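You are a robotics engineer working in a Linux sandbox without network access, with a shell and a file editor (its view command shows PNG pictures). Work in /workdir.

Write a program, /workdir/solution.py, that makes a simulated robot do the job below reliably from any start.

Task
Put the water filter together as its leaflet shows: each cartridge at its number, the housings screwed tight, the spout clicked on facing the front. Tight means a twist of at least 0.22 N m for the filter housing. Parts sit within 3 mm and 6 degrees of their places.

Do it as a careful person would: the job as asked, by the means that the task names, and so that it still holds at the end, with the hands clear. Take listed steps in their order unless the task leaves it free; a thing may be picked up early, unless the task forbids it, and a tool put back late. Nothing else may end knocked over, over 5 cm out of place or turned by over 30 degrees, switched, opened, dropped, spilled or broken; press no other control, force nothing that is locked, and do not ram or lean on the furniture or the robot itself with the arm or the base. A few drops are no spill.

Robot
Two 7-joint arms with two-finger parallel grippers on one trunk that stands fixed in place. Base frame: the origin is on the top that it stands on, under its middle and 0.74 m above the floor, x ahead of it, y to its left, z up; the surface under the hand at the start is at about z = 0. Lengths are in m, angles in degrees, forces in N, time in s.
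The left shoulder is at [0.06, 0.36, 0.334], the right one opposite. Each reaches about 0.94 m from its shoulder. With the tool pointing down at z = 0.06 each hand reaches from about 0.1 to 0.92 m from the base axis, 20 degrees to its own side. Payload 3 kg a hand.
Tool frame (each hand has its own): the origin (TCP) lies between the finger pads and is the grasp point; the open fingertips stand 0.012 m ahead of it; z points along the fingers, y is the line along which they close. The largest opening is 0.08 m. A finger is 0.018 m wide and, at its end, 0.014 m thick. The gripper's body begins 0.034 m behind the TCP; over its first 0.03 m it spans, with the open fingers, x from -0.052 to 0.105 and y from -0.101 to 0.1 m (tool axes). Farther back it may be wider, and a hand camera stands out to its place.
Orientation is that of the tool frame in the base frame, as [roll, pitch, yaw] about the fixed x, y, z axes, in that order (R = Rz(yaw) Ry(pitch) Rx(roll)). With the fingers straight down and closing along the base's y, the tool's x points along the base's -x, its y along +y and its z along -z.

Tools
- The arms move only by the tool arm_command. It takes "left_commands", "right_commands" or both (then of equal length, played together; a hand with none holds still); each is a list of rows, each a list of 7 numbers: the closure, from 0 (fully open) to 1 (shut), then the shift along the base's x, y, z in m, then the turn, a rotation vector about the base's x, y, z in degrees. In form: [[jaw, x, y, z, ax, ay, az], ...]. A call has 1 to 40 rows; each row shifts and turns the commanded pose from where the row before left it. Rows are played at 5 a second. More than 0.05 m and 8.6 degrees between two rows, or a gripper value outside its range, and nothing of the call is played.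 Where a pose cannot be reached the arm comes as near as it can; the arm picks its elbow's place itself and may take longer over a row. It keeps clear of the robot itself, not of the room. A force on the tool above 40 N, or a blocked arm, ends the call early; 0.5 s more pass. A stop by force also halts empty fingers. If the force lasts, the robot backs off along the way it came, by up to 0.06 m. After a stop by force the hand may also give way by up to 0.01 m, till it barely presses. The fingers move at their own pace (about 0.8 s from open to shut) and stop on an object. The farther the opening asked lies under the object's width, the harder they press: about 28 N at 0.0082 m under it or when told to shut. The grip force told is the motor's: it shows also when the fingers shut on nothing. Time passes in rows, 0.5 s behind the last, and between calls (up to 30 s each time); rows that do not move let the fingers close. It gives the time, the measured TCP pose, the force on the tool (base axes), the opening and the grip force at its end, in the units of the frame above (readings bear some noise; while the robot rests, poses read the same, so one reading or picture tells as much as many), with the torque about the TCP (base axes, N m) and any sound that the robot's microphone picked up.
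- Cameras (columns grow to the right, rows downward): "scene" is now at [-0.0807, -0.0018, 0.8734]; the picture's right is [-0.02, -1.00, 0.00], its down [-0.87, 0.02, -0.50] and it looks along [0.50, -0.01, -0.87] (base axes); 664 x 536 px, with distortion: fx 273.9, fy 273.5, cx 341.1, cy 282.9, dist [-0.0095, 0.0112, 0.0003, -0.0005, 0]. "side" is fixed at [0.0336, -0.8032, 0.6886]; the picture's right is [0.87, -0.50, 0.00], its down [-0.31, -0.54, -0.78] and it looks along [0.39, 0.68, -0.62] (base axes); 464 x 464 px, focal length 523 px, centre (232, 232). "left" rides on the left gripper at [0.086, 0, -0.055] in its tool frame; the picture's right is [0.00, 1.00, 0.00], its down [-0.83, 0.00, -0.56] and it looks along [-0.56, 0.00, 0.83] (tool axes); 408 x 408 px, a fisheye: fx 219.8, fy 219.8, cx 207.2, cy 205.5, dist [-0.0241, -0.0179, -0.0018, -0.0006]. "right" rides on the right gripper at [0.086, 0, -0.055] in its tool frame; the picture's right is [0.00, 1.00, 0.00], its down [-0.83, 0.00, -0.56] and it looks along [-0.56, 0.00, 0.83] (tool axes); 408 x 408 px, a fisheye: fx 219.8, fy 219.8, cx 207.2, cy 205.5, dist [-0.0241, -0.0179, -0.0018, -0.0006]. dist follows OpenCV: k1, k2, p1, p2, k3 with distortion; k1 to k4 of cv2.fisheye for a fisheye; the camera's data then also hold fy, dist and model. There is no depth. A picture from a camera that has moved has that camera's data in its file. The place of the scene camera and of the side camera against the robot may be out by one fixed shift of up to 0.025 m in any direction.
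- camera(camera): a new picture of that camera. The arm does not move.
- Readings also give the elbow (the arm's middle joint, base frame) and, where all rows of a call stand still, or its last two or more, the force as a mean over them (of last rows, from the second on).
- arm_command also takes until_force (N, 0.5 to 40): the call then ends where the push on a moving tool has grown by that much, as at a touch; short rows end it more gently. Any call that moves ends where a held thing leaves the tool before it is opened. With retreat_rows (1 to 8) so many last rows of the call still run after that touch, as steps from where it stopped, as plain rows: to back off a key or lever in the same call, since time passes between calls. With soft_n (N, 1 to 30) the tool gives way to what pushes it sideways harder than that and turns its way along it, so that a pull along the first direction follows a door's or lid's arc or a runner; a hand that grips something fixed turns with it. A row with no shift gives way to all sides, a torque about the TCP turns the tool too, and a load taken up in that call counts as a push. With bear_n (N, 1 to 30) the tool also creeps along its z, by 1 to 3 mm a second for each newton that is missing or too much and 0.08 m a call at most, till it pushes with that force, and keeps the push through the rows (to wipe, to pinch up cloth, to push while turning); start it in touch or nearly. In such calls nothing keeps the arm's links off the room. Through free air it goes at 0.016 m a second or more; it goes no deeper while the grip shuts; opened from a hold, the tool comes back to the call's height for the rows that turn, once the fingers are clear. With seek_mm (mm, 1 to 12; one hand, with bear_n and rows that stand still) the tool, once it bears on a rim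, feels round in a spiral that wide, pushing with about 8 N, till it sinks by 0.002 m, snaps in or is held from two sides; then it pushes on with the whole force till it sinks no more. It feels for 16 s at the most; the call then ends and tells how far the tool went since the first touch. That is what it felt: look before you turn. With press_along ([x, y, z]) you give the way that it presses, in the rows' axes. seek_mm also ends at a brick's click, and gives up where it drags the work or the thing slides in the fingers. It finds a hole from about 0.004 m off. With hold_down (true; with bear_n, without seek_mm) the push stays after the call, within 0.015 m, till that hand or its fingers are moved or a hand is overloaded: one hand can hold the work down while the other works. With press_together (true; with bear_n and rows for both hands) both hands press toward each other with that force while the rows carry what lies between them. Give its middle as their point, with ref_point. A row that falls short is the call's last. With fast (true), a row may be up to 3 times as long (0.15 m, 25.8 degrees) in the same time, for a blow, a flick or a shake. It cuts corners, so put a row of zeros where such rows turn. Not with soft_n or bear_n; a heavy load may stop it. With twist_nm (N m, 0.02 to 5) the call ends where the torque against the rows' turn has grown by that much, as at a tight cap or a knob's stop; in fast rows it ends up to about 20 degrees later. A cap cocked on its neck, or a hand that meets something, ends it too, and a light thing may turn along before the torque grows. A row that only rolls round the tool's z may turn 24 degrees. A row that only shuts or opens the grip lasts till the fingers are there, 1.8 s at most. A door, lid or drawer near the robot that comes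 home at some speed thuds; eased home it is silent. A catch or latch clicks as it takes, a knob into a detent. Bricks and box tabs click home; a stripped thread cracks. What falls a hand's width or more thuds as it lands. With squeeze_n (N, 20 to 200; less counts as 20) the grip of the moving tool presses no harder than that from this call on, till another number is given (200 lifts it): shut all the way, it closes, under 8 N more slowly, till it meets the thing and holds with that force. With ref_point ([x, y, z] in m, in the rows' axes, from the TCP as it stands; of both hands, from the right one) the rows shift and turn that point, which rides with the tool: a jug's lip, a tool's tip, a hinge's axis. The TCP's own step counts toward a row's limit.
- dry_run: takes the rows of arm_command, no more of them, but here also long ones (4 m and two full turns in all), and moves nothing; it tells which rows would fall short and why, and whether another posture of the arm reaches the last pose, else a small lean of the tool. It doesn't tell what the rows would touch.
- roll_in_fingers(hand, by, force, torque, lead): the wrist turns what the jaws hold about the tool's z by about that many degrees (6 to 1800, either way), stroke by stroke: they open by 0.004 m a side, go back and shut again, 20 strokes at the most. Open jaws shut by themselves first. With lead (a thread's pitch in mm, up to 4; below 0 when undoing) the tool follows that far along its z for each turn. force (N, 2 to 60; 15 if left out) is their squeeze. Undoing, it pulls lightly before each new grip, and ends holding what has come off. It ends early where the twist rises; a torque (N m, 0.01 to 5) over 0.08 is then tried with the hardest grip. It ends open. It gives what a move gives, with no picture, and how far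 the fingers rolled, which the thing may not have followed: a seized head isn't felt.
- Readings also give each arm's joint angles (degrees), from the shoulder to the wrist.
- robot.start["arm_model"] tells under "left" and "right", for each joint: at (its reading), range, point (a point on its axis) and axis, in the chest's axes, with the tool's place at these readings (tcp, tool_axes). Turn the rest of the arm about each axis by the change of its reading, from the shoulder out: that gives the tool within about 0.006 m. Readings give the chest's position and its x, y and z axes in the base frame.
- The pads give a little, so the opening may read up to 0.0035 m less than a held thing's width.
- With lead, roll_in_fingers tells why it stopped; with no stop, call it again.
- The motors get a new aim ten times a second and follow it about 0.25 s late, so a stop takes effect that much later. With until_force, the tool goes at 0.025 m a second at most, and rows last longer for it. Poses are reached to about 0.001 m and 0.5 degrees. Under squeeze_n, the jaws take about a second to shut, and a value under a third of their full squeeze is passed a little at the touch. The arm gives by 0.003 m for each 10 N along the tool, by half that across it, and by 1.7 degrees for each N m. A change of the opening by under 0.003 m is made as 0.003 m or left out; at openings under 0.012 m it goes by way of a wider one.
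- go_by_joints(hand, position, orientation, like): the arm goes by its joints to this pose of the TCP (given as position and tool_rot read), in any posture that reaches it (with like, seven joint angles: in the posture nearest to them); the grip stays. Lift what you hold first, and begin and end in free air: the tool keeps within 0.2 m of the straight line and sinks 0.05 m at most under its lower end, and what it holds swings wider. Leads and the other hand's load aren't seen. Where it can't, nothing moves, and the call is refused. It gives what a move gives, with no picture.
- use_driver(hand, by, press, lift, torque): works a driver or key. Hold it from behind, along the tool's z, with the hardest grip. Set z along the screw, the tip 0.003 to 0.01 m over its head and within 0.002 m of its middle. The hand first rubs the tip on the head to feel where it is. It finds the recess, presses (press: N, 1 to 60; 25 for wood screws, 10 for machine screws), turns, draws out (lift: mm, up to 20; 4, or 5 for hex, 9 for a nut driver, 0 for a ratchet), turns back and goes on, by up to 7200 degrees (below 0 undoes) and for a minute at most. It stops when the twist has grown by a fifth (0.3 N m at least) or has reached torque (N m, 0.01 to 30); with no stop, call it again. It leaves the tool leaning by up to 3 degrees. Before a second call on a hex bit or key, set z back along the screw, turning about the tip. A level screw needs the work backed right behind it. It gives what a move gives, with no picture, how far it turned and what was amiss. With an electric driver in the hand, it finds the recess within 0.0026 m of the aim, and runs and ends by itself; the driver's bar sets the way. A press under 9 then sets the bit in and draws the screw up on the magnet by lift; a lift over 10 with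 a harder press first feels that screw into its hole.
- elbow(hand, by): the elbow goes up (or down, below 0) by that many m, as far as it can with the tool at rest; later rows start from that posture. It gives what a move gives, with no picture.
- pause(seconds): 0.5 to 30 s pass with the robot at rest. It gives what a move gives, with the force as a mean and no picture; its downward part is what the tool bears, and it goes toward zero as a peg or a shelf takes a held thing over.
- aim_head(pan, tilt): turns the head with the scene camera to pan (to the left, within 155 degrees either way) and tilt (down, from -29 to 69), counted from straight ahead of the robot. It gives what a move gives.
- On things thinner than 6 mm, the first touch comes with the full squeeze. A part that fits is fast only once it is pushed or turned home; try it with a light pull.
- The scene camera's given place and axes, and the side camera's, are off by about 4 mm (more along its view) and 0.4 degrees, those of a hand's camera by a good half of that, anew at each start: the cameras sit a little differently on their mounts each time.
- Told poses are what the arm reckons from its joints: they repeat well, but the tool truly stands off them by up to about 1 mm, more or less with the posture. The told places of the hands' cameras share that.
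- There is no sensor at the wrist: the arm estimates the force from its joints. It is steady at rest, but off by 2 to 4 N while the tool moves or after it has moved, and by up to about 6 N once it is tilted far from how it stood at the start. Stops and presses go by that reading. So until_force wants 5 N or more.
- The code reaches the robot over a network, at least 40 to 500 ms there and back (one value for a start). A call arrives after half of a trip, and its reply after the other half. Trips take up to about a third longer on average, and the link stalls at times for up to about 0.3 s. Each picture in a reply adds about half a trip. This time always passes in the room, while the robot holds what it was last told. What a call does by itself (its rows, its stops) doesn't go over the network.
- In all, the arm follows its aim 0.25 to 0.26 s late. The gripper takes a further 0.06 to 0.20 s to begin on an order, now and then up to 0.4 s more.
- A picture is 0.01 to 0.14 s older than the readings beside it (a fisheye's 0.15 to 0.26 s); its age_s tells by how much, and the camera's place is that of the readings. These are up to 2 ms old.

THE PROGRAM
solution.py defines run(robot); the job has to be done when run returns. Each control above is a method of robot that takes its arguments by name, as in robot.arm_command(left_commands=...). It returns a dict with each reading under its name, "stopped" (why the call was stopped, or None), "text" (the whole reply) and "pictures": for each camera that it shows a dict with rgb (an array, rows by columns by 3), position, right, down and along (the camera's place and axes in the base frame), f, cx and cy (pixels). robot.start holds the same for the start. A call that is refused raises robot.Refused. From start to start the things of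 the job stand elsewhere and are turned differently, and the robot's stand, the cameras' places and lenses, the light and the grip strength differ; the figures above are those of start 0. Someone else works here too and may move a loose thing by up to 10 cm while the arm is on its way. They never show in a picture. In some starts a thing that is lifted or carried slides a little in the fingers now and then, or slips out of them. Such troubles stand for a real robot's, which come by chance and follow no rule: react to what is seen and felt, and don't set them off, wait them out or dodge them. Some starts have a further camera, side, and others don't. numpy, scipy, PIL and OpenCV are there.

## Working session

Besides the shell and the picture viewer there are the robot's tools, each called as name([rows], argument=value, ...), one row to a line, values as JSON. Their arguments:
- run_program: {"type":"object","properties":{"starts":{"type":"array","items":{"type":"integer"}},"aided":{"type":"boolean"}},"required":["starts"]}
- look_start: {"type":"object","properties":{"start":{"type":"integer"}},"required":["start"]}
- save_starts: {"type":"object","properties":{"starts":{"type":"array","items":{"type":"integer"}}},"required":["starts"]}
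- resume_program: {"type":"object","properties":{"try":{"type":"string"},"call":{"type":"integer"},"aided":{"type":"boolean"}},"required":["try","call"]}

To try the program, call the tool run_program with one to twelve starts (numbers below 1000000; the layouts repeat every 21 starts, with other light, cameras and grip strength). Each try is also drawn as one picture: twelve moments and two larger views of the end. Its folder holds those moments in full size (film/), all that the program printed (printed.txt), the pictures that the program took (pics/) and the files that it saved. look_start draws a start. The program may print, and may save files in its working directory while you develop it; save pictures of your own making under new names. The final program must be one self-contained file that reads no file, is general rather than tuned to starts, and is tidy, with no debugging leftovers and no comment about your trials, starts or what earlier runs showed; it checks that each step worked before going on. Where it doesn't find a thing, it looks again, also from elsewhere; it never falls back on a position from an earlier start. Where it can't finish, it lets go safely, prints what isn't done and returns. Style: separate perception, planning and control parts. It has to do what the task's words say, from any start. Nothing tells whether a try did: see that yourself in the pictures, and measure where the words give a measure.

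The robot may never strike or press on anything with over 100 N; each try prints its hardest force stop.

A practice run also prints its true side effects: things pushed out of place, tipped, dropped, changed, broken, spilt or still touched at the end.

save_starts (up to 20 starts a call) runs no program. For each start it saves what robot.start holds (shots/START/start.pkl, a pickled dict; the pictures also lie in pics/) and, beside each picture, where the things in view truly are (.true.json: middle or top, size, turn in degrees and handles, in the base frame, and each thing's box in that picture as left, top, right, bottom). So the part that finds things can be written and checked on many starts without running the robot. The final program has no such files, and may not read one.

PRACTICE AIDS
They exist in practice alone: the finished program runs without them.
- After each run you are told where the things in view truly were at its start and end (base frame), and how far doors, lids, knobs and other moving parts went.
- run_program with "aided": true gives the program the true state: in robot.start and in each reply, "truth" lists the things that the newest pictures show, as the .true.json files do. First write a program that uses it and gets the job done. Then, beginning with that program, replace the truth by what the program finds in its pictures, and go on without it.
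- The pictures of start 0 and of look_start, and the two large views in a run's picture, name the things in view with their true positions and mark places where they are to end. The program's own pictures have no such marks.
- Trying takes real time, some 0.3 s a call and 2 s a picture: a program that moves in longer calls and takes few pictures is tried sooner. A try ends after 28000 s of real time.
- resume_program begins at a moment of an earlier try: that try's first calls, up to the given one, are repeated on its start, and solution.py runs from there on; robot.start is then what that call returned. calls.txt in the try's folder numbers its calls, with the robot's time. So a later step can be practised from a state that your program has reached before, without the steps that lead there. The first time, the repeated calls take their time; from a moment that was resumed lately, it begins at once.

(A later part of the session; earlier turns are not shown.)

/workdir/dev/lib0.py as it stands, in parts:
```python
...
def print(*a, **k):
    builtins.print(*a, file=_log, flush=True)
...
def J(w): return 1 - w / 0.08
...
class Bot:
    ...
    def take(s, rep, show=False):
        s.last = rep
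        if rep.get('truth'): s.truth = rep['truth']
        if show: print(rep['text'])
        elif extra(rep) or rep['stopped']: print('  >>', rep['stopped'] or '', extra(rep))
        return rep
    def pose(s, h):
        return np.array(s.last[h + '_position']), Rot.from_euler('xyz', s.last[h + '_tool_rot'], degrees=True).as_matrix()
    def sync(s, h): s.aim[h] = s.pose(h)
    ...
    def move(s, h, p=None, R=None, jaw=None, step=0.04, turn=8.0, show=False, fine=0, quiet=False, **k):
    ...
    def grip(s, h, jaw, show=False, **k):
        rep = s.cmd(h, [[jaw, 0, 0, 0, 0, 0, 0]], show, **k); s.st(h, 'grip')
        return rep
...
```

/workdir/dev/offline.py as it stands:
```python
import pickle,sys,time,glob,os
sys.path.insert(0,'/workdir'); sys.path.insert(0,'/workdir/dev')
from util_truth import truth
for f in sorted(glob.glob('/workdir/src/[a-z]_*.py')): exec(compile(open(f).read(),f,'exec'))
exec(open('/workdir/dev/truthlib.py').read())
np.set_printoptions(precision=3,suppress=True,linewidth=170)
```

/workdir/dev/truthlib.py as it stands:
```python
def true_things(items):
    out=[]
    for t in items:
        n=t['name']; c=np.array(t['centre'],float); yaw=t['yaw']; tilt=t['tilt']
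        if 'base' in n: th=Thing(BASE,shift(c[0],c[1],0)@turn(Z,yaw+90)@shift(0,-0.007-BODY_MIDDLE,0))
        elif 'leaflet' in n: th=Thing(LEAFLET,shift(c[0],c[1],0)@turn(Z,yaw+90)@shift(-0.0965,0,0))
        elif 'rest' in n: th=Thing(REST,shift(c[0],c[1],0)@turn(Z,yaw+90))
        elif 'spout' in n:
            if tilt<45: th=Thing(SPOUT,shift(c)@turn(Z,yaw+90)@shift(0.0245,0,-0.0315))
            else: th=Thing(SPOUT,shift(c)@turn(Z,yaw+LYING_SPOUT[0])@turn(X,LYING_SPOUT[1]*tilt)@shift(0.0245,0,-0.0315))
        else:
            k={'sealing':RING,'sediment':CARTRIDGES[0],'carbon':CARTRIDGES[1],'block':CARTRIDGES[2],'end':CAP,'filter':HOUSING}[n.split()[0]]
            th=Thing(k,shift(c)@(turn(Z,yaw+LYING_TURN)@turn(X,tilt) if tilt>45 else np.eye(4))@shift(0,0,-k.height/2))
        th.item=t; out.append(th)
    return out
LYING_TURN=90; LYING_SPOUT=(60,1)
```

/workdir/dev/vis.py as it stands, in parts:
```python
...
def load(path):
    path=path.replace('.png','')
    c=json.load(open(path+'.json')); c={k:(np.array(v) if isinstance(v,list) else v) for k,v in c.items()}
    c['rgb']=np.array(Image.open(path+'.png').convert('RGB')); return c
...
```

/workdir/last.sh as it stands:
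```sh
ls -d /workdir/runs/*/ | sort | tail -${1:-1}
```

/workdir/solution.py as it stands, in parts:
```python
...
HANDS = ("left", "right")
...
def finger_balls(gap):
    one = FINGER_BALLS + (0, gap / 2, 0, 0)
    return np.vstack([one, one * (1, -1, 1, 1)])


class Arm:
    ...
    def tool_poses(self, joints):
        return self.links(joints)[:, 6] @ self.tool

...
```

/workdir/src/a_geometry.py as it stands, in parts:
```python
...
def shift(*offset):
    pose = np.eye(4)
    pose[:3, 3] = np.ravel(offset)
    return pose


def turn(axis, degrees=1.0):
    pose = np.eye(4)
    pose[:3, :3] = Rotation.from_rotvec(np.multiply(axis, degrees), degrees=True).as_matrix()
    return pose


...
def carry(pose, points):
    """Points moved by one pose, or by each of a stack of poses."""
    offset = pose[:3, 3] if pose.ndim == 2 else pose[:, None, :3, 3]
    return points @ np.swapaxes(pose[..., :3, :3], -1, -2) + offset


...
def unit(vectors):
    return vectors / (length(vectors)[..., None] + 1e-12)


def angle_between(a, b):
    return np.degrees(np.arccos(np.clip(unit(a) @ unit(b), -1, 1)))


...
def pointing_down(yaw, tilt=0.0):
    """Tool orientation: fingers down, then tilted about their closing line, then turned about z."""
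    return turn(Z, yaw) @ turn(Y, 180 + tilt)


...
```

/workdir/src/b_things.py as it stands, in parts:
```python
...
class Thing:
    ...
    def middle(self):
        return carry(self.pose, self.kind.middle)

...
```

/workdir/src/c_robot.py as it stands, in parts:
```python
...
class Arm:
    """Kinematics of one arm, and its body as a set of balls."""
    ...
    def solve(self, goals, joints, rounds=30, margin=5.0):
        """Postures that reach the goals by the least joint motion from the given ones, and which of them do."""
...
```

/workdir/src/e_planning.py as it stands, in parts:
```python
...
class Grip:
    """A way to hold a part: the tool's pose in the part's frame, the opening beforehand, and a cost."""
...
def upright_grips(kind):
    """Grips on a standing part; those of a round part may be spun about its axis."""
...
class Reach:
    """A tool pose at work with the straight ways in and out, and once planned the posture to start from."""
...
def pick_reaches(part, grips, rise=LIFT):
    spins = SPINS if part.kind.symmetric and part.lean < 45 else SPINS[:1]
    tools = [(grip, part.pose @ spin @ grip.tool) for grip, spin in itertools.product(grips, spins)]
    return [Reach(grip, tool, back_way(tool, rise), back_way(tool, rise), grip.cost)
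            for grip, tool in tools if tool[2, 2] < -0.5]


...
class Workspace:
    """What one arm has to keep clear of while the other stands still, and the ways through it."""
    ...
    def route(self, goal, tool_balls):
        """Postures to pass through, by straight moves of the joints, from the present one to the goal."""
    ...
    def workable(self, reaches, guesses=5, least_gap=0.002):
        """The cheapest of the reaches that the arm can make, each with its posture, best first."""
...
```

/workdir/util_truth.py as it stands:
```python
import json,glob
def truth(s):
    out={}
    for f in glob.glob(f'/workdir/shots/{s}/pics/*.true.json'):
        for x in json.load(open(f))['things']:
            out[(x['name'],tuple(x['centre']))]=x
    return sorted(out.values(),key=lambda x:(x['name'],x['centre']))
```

```bash
cd /workdir && cat > /tmp/t.py <<'EOF'
exec(open('/workdir/dev/offline.py').read())
def tilt(o): return round(angle_between(o.tool[:3,2],-Z))
cases={3:(44,-223),4:(228,-319),7:(107,-231),9:(175,-290),11:(115,-242),13:(164,-258),15:(161,-266),20:(97,-42)}
def fmt(res): return ' '.join('%s:%s'%(h[0],'t%d c%d n%d'%(tilt(v[0]),v[0].cost,len(v)) if v else 'NONE') for h,v in res.items())
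for s in map(int,sys.argv[1:]):
    st=pickle.load(open(f'shots/{s}/start.pkl','rb')); arms={h:Arm(h,st) for h in HANDS}
    park={h:arms[h].solve(shift(0.44,sg*0.52,0.42)@pointing_down(0,22),READY)[0][0] for h,sg in (('left',1),('right',-1))}
    things=true_things(truth(s)); t0=time.time()
    th=min(things,key=lambda t:np.linalg.norm(t.middle[:2]*1000-cases[s]))
    left=[t for t in things if t.kind is not RING and t.kind not in CARTRIDGES]
    print(s,cases[s])
    for c in (1,0.8):
        res={h:Workspace(h,arms,park,[t for t in left if t.kind is not HOUSING],c).workable(pick_reaches(th,upright_grips(th.kind),0.045),guesses=8) for h in HANDS}
        print('   no housings',c,fmt(res))
    # pressing with shut fingertips
    reaches=[]
    away=unit((th.middle-(np.array([0.06,-0.36,0]) if s!=20 else 0))*(1,1,0))
    for az in range(0,360,30):
      for lean in (0,15,28,40):
        for roll in range(0,360,30):
            if lean==0 and az: continue
            R=turn(Z,az)@pointing_down(0,lean)@turn(Z,roll)
            tips=carry(R,np.array([(x,y,0.012) for x in (-0.009,0.009) for y in (-0.012,0.012)]))
            low=tips[tips[:,2]<tips[:,2].min()+0.001].mean(0)
            tool=shift(th.middle*(1,1,0)+0.008*away+0.0145*Z-low)@R
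            reaches.append(Reach(Grip(np.eye(4),0.0,0,0),tool,0.02*Z+0.02*away,0.07*away+0.002*Z,lean))
    for name,obst in (('all',[t for t in left if t is not th]),('nohous',[t for t in left if t is not th and t.kind is not HOUSING])):
        res={h:Workspace(h,arms,park,obst,1).workable(reaches,guesses=4) for h in HANDS}
        print('   drag',name,fmt(res),flush=True)
EOF
export OPENBLAS_NUM_THREADS=1; timeout 400 python3 /tmp/t.py 3 4 7 9 > /tmp/o1 2>&1 & timeout 400 python3 /tmp/t.py 11 13 15 20 > /tmp/o2 2>&1; wait; cat /tmp/o1 /tmp/o2
```

```text
3 (44, -223)
   no housings 1 l:NONE r:NONE
   no housings 0.8 l:NONE r:NONE
   drag all l:NONE r:NONE
   drag nohous l:NONE r:NONE
4 (228, -319)
   no housings 1 l:t15 c241 n12 r:t38 c235 n21
   no housings 0.8 l:t15 c211 n12 r:t38 c235 n23
   drag all l:NONE r:NONE
   drag nohous l:t15 c202 n12 r:t40 c143 n28
7 (107, -231)
   no housings 1 l:NONE r:NONE
   no housings 0.8 l:t28 c310 n12 r:t48 c313 n16
   drag all l:NONE r:NONE
   drag nohous l:NONE r:t40 c236 n2
9 (175, -290)
   no housings 1 l:NONE r:NONE
   no housings 0.8 l:t28 c314 n12 r:t48 c296 n14
   drag all l:NONE r:NONE
   drag nohous l:NONE r:t40 c252 n7
11 (115, -242)
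   no housings 1 l:NONE r:NONE
   no housings 0.8 l:t28 c322 n5 r:NONE
   drag all l:NONE r:NONE
   drag nohous l:NONE r:NONE
13 (164, -258)
   no housings 1 l:NONE r:t48 c302 n16
   no housings 0.8 l:t28 c291 n12 r:t48 c292 n22
   drag all l:NONE r:NONE
   drag nohous l:NONE r:t15 c313 n1
15 (161, -266)
   no housings 1 l:NONE r:t48 c310 n19
   no housings 0.8 l:t28 c306 n12 r:t48 c293 n17
   drag all l:NONE r:NONE
   drag nohous l:NONE r:NONE
20 (97, -42)
   no housings 1 l:NONE r:NONE
   no housings 0.8 l:NONE r:NONE
   drag all l:NONE r:NONE
   drag nohous l:NONE r:NONE
```

```bash
cd /workdir && cat > dev/e11.py <<'EOF'
def run(robot):
    b = Bot(robot); L = 'left'; R = 'right'
    A = {h: Arm(h, robot.start) for h in (L, R)}
    def Q(h): return np.array(b.last[h + '_joint angles'])
    def go(h, q):
        T = A[h].tool_poses(q)[0]
        try:
            b.take(robot.go_by_joints(hand=h, position=T[:3, 3].tolist(), orientation=Rot.from_matrix(T[:3, :3]).as_euler('xyz', degrees=True).tolist(), like=[float(v) for v in q])); b.sync(h); return True
        except robot.Refused as e:
            print('refused', h, np.array(q).round(), e); return False
    things = true_things(robot.start['truth'])
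    capx = min(t.middle[0] for t in things if t.kind is CAP)
    sub = {180: [(44, -223), (228, -319)], 224: [(107, -231), (175, -290)], 415: [(115, -242), (97, -42)], 235: [(161, -266), (193, -401)]}
    cases = sub[min(sub, key=lambda k: abs(k - capx * 1000))]
    def space(h, c): return Workspace(h, A, {k: Q(k) for k in (L, R)}, things, c)
    def travel(h, q):
        path = space(h, 0.5).route(q, finger_balls(0.058))
        if path is None: print('no route'); return False
        return all(go(h, v) for v in path)
    out = []
    for h in (L, R): b.move(h, [*b.pose(h)[0][:2], 0.42], quiet=True); b.grip(h, J(0.054))
    park = {h: A[h].solve(shift(0.44, s * 0.52, 0.42) @ pointing_down(0, 22), READY)[0][0] for h, s in ((L, 1), (R, -1))}
    for h in (L, R): go(h, park[h])
    rng = np.random.default_rng(1)
    for h in (R, L):
        o = L if h == R else R
        for xy in cases:
            th = Thing(CAP, shift(xy[0] / 1e3, xy[1] / 1e3, 0))
            seen = []
            for c in (0.9, 0.7, 0.5):
                reaches = pick_reaches(th, upright_grips(CAP), 0.06)
                for r in reaches: r.grip.opening = 0.054
                for opt in space(h, c).workable(reaches, guesses=6):
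                    if len(seen) >= 4 or any(np.abs(opt.joints - s).max() < 25 for s in seen): continue
                    seen.append(opt.joints)
                    if not travel(h, opt.joints): continue
                    print(h, xy, c, 'planned', opt.joints.round(), 'got', Q(h).round())
                    d = -opt.way_in
                    rows = [np.r_[d + unit(d) * 0.05, 0, 0, 0]] + [np.r_[unit(unit(d) + rng.normal(0, 0.4, 3)) * 0.14, 0, 0, 0] for _ in range(5)]
                    for k, row in enumerate(rows):
                        for jaw in ((J(0.054), 0, 1) if k == 0 else (J(0.054),)):
                            t = robot.dry_run(**{h + '_commands': [[jaw] + row.tolist()]})['text']
                            out.append(dict(h=h, q=Q(h).tolist(), qo=Q(o).tolist(), row=row.tolist(), text=t))
                            if k == 0: print('    ', jaw, t[:130])
        travel(h, park[h])
    pickle.dump((out, {k: v for k, v in robot.start.items() if k != 'pictures'}), open('dry.pkl', 'wb'))
EOF
cat src/*.py dev/truthlib.py dev/lib0.py dev/e11.py > solution.py
```

```text
(no output)
```

run_program(starts=[10,14,6,18], aided=true)

```text
start 10: the program ran to its end; ended at 65 s after 97 calls; force stops 0; side effects: none; picture: runs/015_start10/film.png
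truly, at the start (base frame, m): sealing ring middle [0.313, 0.279, 0.021], turned -89.0 degrees; sediment cartridge middle [0.337, 0.412, 0.048], turned -169.0 degrees; end cap middle [0.382, -0.35, 0.007], turned -81.0 degrees; sealing ring middle [0.385, 0.28, 0.021], turned -89.0 degrees; carbon cartridge middle [0.216, 0.278, 0.048], turned 29.0 degrees; end cap middle [0.18, -0.111, 0.007], turned 151.0 degrees; sealing ring middle [0.457, 0.281, 0.021], turned -89.0 degrees; block cartridge middle [0.343, 0.533, 0.048], turned 118.0 degrees; end cap middle [0.547, -0.281, 0.007], turned 50.0 degrees; filter housing middle [0.273, -0.164, 0.052], turned -81.0 degrees; filter housing middle [0.383, -0.195, 0.026], turned -112.0 degrees; filter housing middle [0.468, -0.06, 0.052], turned -59.0 degrees; filter spout middle [0.451, 0.044, 0.031], turned -147.0 degrees; filter leaflet middle [0.655, 0.107, 0.133], turned -93.0 degrees; seal rest middle [0.385, 0.28, 0.009], turned -89.0 degrees; water filter base middle [0.32, 0.057, 0.03], turned -90.0 degrees
truly, at the end (base frame, m): sealing ring middle [0.313, 0.279, 0.021], turned -89.0 degrees; sediment cartridge middle [0.337, 0.412, 0.048], turned -169.0 degrees; end cap middle [0.382, -0.35, 0.007], turned -81.0 degrees; sealing ring middle [0.385, 0.28, 0.021], turned -89.0 degrees; carbon cartridge middle [0.216, 0.278, 0.048], turned 29.0 degrees; end cap middle [0.18, -0.111, 0.007], turned 151.0 degrees; sealing ring middle [0.457, 0.281, 0.021], turned -89.0 degrees; block cartridge middle [0.343, 0.533, 0.048], turned 118.0 degrees; end cap middle [0.547, -0.281, 0.007], turned 50.0 degrees; filter housing middle [0.329, -0.156, 0.026], turned -71.0 degrees; filter housing middle [0.486, -0.242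, 0.026], turned 155.0 degrees; filter housing middle [0.468, -0.06, 0.052], turned -59.0 degrees; filter spout middle [0.451, 0.044, 0.031], turned -147.0 degrees

start 14: the program ran to its end; ended at 81 s after 151 calls; force stops 0; side effects: none; picture: runs/015_start14/film.png
truly, at the start (base frame, m): sealing ring middle [0.374, 0.275, 0.021], turned -90.0 degrees; sediment cartridge middle [0.502, 0.405, 0.048], turned -76.0 degrees; end cap middle [0.523, -0.281, 0.007], turned 76.0 degrees; sealing ring middle [0.446, 0.275, 0.021], turned -90.0 degrees; carbon cartridge middle [0.293, 0.273, 0.048], turned -89.0 degrees; end cap middle [0.224, -0.238, 0.007], turned -123.0 degrees; sealing ring middle [0.518, 0.275, 0.021], turned -90.0 degrees; block cartridge middle [0.421, 0.372, 0.048], turned 179.0 degrees; end cap middle [0.621, -0.109, 0.007], turned 109.0 degrees; filter housing middle [0.343, -0.19, 0.026], turned 172.0 degrees; filter housing middle [0.454, -0.195, 0.052], turned -76.0 degrees; filter housing middle [0.534, -0.164, 0.052], turned -88.0 degrees; filter spout middle [0.485, -0.002, 0.031], turned -149.0 degrees; filter leaflet middle [0.668, 0.202, 0.133], turned -90.0 degrees; seal rest middle [0.446, 0.275, 0.009], turned -90.0 degrees; water filter base middle [0.37, 0.057, 0.03], turned -90.0 degrees
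truly, at the end (base frame, m): sealing ring middle [0.374, 0.275, 0.021], turned -90.0 degrees; sediment cartridge middle [0.502, 0.405, 0.048], turned -76.0 degrees; end cap middle [0.523, -0.281, 0.007], turned 76.0 degrees; sealing ring middle [0.446, 0.275, 0.021], turned -90.0 degrees; carbon cartridge middle [0.293, 0.273, 0.048], turned -89.0 degrees; end cap middle [0.224, -0.238, 0.007], turned -123.0 degrees; sealing ring middle [0.518, 0.275, 0.021], turned -90.0 degrees; block cartridge middle [0.421, 0.372, 0.048], turned 179.0 degrees; end cap middle [0.621, -0.109, 0.007], turned 109.0 degrees; filter housing middle [0.343, -0.19, 0.026], turned 172.0 degrees; filter housing middle [0.454, -0.195, 0.052], turned -76.0 degrees; filter housing middle [0.534, -0.164, 0.052], turned -88.0 degrees; filter spout middle [0.485, -0.002, 0.031], turned -149.0 degrees

start 6: the program ran to its end; ended at 19 s after 8 calls; force stops 0; side effects: none; picture: runs/015_start6/film.png
truly, at the start (base frame, m): sealing ring middle [0.348, 0.234, 0.021], turned -85.0 degrees; sediment cartridge middle [0.427, 0.334, 0.048], turned -76.0 degrees; end cap middle [0.498, -0.352, 0.007], turned 72.0 degrees; sealing ring middle [0.42, 0.24, 0.021], turned -85.0 degrees; carbon cartridge middle [0.234, 0.316, 0.048], turned -31.0 degrees; end cap middle [0.635, -0.157, 0.007], turned -26.0 degrees; sealing ring middle [0.492, 0.246, 0.021], turned -85.0 degrees; block cartridge middle [0.349, 0.391, 0.048], turned 83.0 degrees; end cap middle [0.415, -0.38, 0.007], turned -49.0 degrees; filter housing middle [0.232, -0.232, 0.052], turned -115.0 degrees; filter housing middle [0.365, -0.285, 0.052], turned -80.0 degrees; filter housing middle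 [0.461, -0.212, 0.026], turned 92.0 degrees; filter spout middle [0.467, -0.044, 0.01], turned 158.0 degrees; water filter base middle [0.32, 0.007, 0.03], turned -90.0 degrees; filter leaflet middle [0.649, 0.1, 0.133], turned -93.0 degrees; seal rest middle [0.42, 0.24, 0.009], turned -85.0 degrees
truly, at the end (base frame, m): sealing ring middle [0.348, 0.234, 0.021], turned -85.0 degrees; sediment cartridge middle [0.427, 0.334, 0.048], turned -76.0 degrees; end cap middle [0.498, -0.352, 0.007], turned 72.0 degrees; sealing ring middle [0.42, 0.24, 0.021], turned -85.0 degrees; carbon cartridge middle [0.234, 0.316, 0.048], turned -31.0 degrees; end cap middle [0.635, -0.157, 0.007], turned -26.0 degrees; sealing ring middle [0.492, 0.246, 0.021], turned -85.0 degrees; block cartridge middle [0.349, 0.391, 0.048], turned 83.0 degrees; end cap middle [0.415, -0.38, 0.007], turned -49.0 degrees; filter housing middle [0.232, -0.232, 0.052], turned -115.0 degrees; filter housing middle [0.365, -0.285, 0.052], turned -80.0 degrees; filter housing middle [0.461, -0.212, 0.026], turned 92.0 degrees; filter spout middle [0.467, -0.044, 0.01], turned 158.0 degrees

start 18: the program ran to its end; ended at 73 s after 140 calls; force stops 0; side effects: none; picture: runs/015_start18/film.png
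truly, at the start (base frame, m): sealing ring middle [0.361, 0.233, 0.021], turned -91.0 degrees; sediment cartridge middle [0.366, 0.323, 0.048], turned -116.0 degrees; end cap middle [0.356, -0.404, 0.007], turned 138.0 degrees; sealing ring middle [0.433, 0.231, 0.021], turned -91.0 degrees; carbon cartridge middle [0.238, 0.343, 0.048], turned -35.0 degrees; end cap middle [0.235, -0.228, 0.007], turned 172.0 degrees; sealing ring middle [0.505, 0.23, 0.021], turned -91.0 degrees; block cartridge middle [0.376, 0.403, 0.048], turned -5.0 degrees; end cap middle [0.479, -0.306, 0.007], turned -157.0 degrees; filter housing middle [0.354, -0.219, 0.052], turned -94.0 degrees; filter housing middle [0.445, -0.219, 0.052], turned -75.0 degrees; filter housing middle [0.559, -0.224, 0.052], turned -78.0 degrees; filter spout middle [0.465, -0.101, 0.031], turned -173.0 degrees; filter leaflet middle [0.679, 0.102, 0.133], turned -94.0 degrees; water filter base middle [0.37, 0.007, 0.03], turned -90.0 degrees; seal rest middle [0.433, 0.231, 0.009], turned -91.0 degrees
truly, at the end (base frame, m): sealing ring middle [0.361, 0.233, 0.021], turned -91.0 degrees; sediment cartridge middle [0.366, 0.323, 0.048], turned -116.0 degrees; end cap middle [0.356, -0.404, 0.007], turned 138.0 degrees; sealing ring middle [0.433, 0.231, 0.021], turned -91.0 degrees; carbon cartridge middle [0.238, 0.343, 0.048], turned -35.0 degrees; end cap middle [0.235, -0.228, 0.007], turned 172.0 degrees; sealing ring middle [0.505, 0.23, 0.021], turned -91.0 degrees; block cartridge middle [0.376, 0.403, 0.048], turned -5.0 degrees; end cap middle [0.479, -0.306, 0.007], turned -157.0 degrees; filter housing middle [0.354, -0.219, 0.052], turned -94.0 degrees; filter housing middle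 [0.445, -0.219, 0.052], turned -75.0 degrees; filter housing middle [0.559, -0.224, 0.052], turned -78.0 degrees; filter spout middle [0.465, -0.101, 0.031], turned -173.0 degrees
```

```bash
cd /workdir; for d in $(./last.sh 4); do echo $d; python3 - $d <<'EOF'
import sys,re
L=open(sys.argv[1]+'log.txt').read().split('\n')
for l in L:
    if l.startswith('     '):
        m=re.search(r'row 1: (.*?); short by ([\d.]+)',l); print(' |',(m.group(1)[-12:]+' %d'%(50-1000*float(m.group(2)))) if m else 'free',end='')
    elif 'planned' in l:
        a=re.findall(r'\[(.*?)\]',l); import numpy as np; p,g=(np.array(x.split(),float) for x in a)
        print('\n',l.split('planned')[0],g.astype(int),'dq',int(abs(p-g).max()),end='')
    elif 'grip' not in l and l: print('\n',l[:110],end='')
print()
EOF
done
```

```text
/workdir/runs/015_start10/

 right (44, -223) 0.5  [  2 -11  89 168  23  54  -8] dq 3 | robot's body -12 | robot's body -12 | robot's body -12
 right (228, -319) 0.9  [-24   4  31 162   3  53   5] dq 2 | robot's body 45 | robot's body 45 | robot's body 45
 right (228, -319) 0.9  [  1   4   6 162   5  53   3] dq 3 | robot's body 45 | robot's body 45 | robot's body 45
 right (228, -319) 0.9  [-52   6  58 162  -1  53   8] dq 3 | robot's body 45 | robot's body 45 | robot's body 45
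 right (228, -319) 0.9  [-54 -37  93 168  47  55 -42] dq 1 | robot's body 21 | robot's body 21 | robot's body 21
 no route
 no route
 no route
 left (44, -223) 0.5  [-80 -32 157 129 -74 -23  55] dq 3 | robot's body 22 | robot's body 22 | robot's body 22
 left (228, -319) 0.9  [ 37  55  42  93 -28  43 -65] dq 1 | free | free | free
 left (228, -319) 0.9  [ 42  57  39  83 -22  55 -98] dq 0 | free | free | free
 refused left [ 50.  46.  32.  91.  -8.  36. -85.] it found no way there; nothing moved
 left (228, -319) 0.9  [  46   63   41   70  -28   69 -125] dq 0 | free | free | free
/workdir/runs/015_start14/

 right (107, -231) 0.9  [ 28   9  26 159   4  61   7] dq 3 | robot's body 11 | robot's body 11 | robot's body 11
 right (107, -231) 0.9  [  0  14  51 158  -4  61  13] dq 2 | robot's body 11 | robot's body 11 | robot's body 11
 right (107, -231) 0.9  [-36  56  73 155 -44  79  48] dq 3 | robot's body 11 | robot's body 11 | robot's body 11
 no route
 right (175, -290) 0.9  [-73  36  72 158 -28  66  36] dq 1 | robot's body 6 | robot's body 6 | robot's body 6
 right (175, -290) 0.9  [-30  10  40 160   4  60   9] dq 2 | robot's body 6 | robot's body 6 | robot's body 6
 right (175, -290) 0.9  [ 11   8   2 160  11  61   4] dq 1 | robot's body 6 | robot's body 6 | robot's body 6
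 right (175, -290) 0.9  [-89 -28 110 157  37  72 -19] dq 1 | robot's body 6 | robot's body 6 | robot's body 6
 left (107, -231) 0.7  [ 46  32  36 130  34  10 -93] dq 3 | robot's body 16 | robot's body 16 | robot's body 16
 left (107, -231) 0.7  [ 16  53  55 127 -55  17 -27] dq 0 | robot's body 16 | robot's body 16 | robot's body 16
 left (107, -231) 0.7  [  66   28   22  129   69    7 -105] dq 3 | robot's body 21 | robot's body 21 | robot's body 21
 left (107, -231) 0.7  [ 60  32  11 130 -69 -11  34] dq 6 | robot's body 23 | robot's body 23 | robot's body 23
 left (175, -290) 0.7  [ 28  49  46 115 -18  19 -59] dq 1 | robot's body 12 | robot's body 12 | robot's body 12
 left (175, -290) 0.7  [ 19  57  53 116 -60  18 -13] dq 2 | robot's body 8 | robot's body 8 | robot's body 8
 left (175, -290) 0.7  [ 47  38  31 120  21   8 -71] dq 1 | robot's body 9 | robot's body 9 | robot's body 9
 left (175, -290) 0.7  [ 48  41  27 108  20  32 -99] dq 1 | robot's body 18 | robot's body 18 | robot's body 18
/workdir/runs/015_start18/

 right (161, -266) 0.9  [ 25  10  26 157 -11  63   2] dq 1 | robot's body 11 | robot's body 11 | robot's body 11
 right (161, -266) 0.9  [ 64   9 -10 158  -4  62  -3] dq 3 | robot's body 11 | robot's body 11 | robot's body 11
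 right (161, -266) 0.9  [ -2  17  59 158 -27  66   9] dq 2 | robot's body 12 | robot's body 12 | robot's body 12
 right (161, -266) 0.9  [-34  49  74 153 -47  84  34] dq 2 | robot's body 11 | robot's body 11 | robot's body 11
 right (193, -401) 0.9  [-53  13  51 158 -23  64   6] dq 3 | robot's body 25 | robot's body 25 | robot's body 25
 right (193, -401) 0.9  [-20   9  12 157  -8  62   0] dq 2 | robot's body 21 | robot's body 21 | robot's body 21
 right (193, -401) 0.9  [-80  36  72 156 -42  77  23] dq 3 | robot's body 25 | robot's body 25 | robot's body 25
 right (193, -401) 0.9  [-80  15  51 157  -8  63  13] dq 3 | robot's body 21 | robot's body 21 | robot's body 21
 left (161, -266) 0.7  [ 38  39  38 127  -1   3 -54] dq 4 | robot's body 17 | robot's body 17 | robot's body 17
 left (161, -266) 0.7  [  47   41   28  107   16   40 -108] dq 1 | robot's body 16 | robot's body 16 | robot's body 16
 left (161, -266) 0.7  [ 47  35  32 125  30   5 -78] dq 1 | robot's body 17 | robot's body 17 | robot's body 17
 refused left [  68.   32.    9.  118.   52.   25. -106.] it found no way there; nothing moved
 left (193, -401) 0.7  [ 64  56  12  75  24  47 -95] dq 2 | robot's body -8 | robot's body -8 | robot's body -8
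 refused left [ 65.  62.  17.  63.   0.  57. -91.] it found no way there; nothing moved
 left (193, -401) 0.5  [ 50  70  45  62 -31  61 -79] dq 1 | robot's body 3 | robot's body 3 | robot's body 3
 refused left [  69.   80.   24.   27.  -11.   82. -118.] it found no way there; nothing moved
/workdir/runs/015_start6/
```

```bash
cd /workdir && ls && ls src dev runs && wc -l src/* && cat src/a_geometry.py
```

```text
dev
last.sh
pics
runs
shots
solution.py
src
start0
truth_all.txt
util_truth.py
v
dev:
an10.py
an10b.py
e1.py
e10.py
e11.py
e2.py
e3.py
e4.py
e5.py
e6.py
e7.py
e8.py
e9.py
kin.py
lib0.py
offline.py
truthlib.py
vis.py

runs:
003_start2
004_start0
005_start0
006_start0
007_start0
008_start0
009_start0
010_start0
011_start0
012_start0
013_start11
013_start3
014_start0
014_start11
014_start14
014_start9
015_start10
015_start14
015_start18
015_start6

src:
a_geometry.py
b_things.py
c_robot.py
e_planning.py
  140 src/a_geometry.py
  189 src/b_things.py
  119 src/c_robot.py
  233 src/e_planning.py
  681 total
"""Assembles the water filter: rings, cartridges, caps, housings, spout.

The file has five parts: geometry, the models of things and robot, perception, planning and control,
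followed by the job itself. Lengths are in metres, angles in degrees, poses are 4 x 4 matrices.
"""
import copy
import itertools

import cv2
import numpy as np
from scipy.spatial import ConvexHull
from scipy.spatial.transform import Rotation

HANDS = ("left", "right")
X, Y, Z = np.eye(3)


class Setback(Exception):
    """A step did not work out; it may be tried again."""


# ======================================================================================
# Geometry
# ======================================================================================

def shift(*offset):
    pose = np.eye(4)
    pose[:3, 3] = np.ravel(offset)
    return pose


def turn(axis, degrees=1.0):
    pose = np.eye(4)
    pose[:3, :3] = Rotation.from_rotvec(np.multiply(axis, degrees), degrees=True).as_matrix()
    return pose


def frame(position, axes):
    pose = shift(position)
    pose[:3, :3] = axes
    return pose


def inverse(pose):
    return frame(-pose[:3, 3] @ pose[:3, :3], pose[:3, :3].T)


def carry(pose, points):
    """Points moved by one pose, or by each of a stack of poses."""
    offset = pose[:3, 3] if pose.ndim == 2 else pose[:, None, :3, 3]
    return points @ np.swapaxes(pose[..., :3, :3], -1, -2) + offset


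def length(vectors):
    return np.sqrt(np.einsum("...i,...i", vectors, vectors))


def unit(vectors):
    return vectors / (length(vectors)[..., None] + 1e-12)


def angle_between(a, b):
    return np.degrees(np.arccos(np.clip(unit(a) @ unit(b), -1, 1)))


def heading(vector):
    return np.degrees(np.arctan2(vector[1], vector[0]))


def rotation_vectors(rotations):
    """Axis times angle, in radians, for a stack of rotation matrices."""
    sines = (rotations[:, (2, 0, 1), (1, 2, 0)] - rotations[:, (1, 2, 0), (2, 0, 1)]) / 2
    return unit(sines) * np.arctan2(length(sines), (np.trace(rotations, axis1=1, axis2=2) - 1) / 2)[:, None]


def step_between(start, goal):
    """Shift and rotation vector, in the base's axes, that lead from one pose to another."""
    rotation = Rotation.from_matrix(goal[:3, :3] @ start[:3, :3].T)
    return np.r_[goal[:3, 3] - start[:3, 3], rotation.as_rotvec(degrees=True)]


def stepped(pose, step):
    return frame(pose[:3, 3] + step[:3], turn(step[3:])[:3, :3] @ pose[:3, :3])


def pointing_down(yaw, tilt=0.0):
    """Tool orientation: fingers down, then tilted about their closing line, then turned about z."""
    return turn(Z, yaw) @ turn(Y, 180 + tilt)


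def ring_of(count):
    angles = np.arange(count) * 2 * np.pi / count
    return np.c_[np.cos(angles), np.sin(angles), np.zeros(count)]


class Block:
    def __init__(self, low, high, axes=np.eye(3)):
        self.middle, self.half, self.axes = np.add(low, high) / 2, np.abs(np.subtract(high, low)) / 2, axes

    def distance(self, points):
        excess = np.abs(points @ self.axes - self.middle) - self.half
        deepest = np.maximum(np.maximum(excess[..., 0], excess[..., 1]), excess[..., 2])
        return length(np.maximum(excess, 0)) + np.minimum(deepest, 0)


class Drum:
    """An upright cylinder, or a tube where a bore is given."""

    def __init__(self, radius, bottom, top, at=(0.0, 0.0), bore=None):
        self.radius, self.bottom, self.top, self.at, self.bore = radius, bottom, top, at, bore

    def distance(self, points):
        reach = np.hypot(points[..., 0] - self.at[0], points[..., 1] - self.at[1])
        side = reach - self.radius if self.bore is None else np.maximum(reach - self.radius, self.bore - reach)
        end = np.maximum(self.bottom - points[..., 2], points[..., 2] - self.top)
        return np.hypot(np.maximum(side, 0), np.maximum(end, 0)) + np.minimum(np.maximum(side, end), 0)


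class Rod:
    def __init__(self, start, end, radius):
        self.start, self.span, self.radius = np.array(start), np.subtract(end, start), radius

    def distance(self, points):
        offset = points - self.start
        share = np.clip(offset @ self.span / (self.span @ self.span), 0, 1)
        return length(offset - share[..., None] * self.span) - self.radius


class Hull:
    def __init__(self, corners):
        self.planes = np.unique(ConvexHull(corners).equations.round(6), axis=0)

    def distance(self, points):
        return (points @ self.planes[:, :3].T + self.planes[:, 3]).max(-1)


def nearest_surface(solids, points):
    return np.min([solid.distance(points) for solid in solids], axis=0)
```

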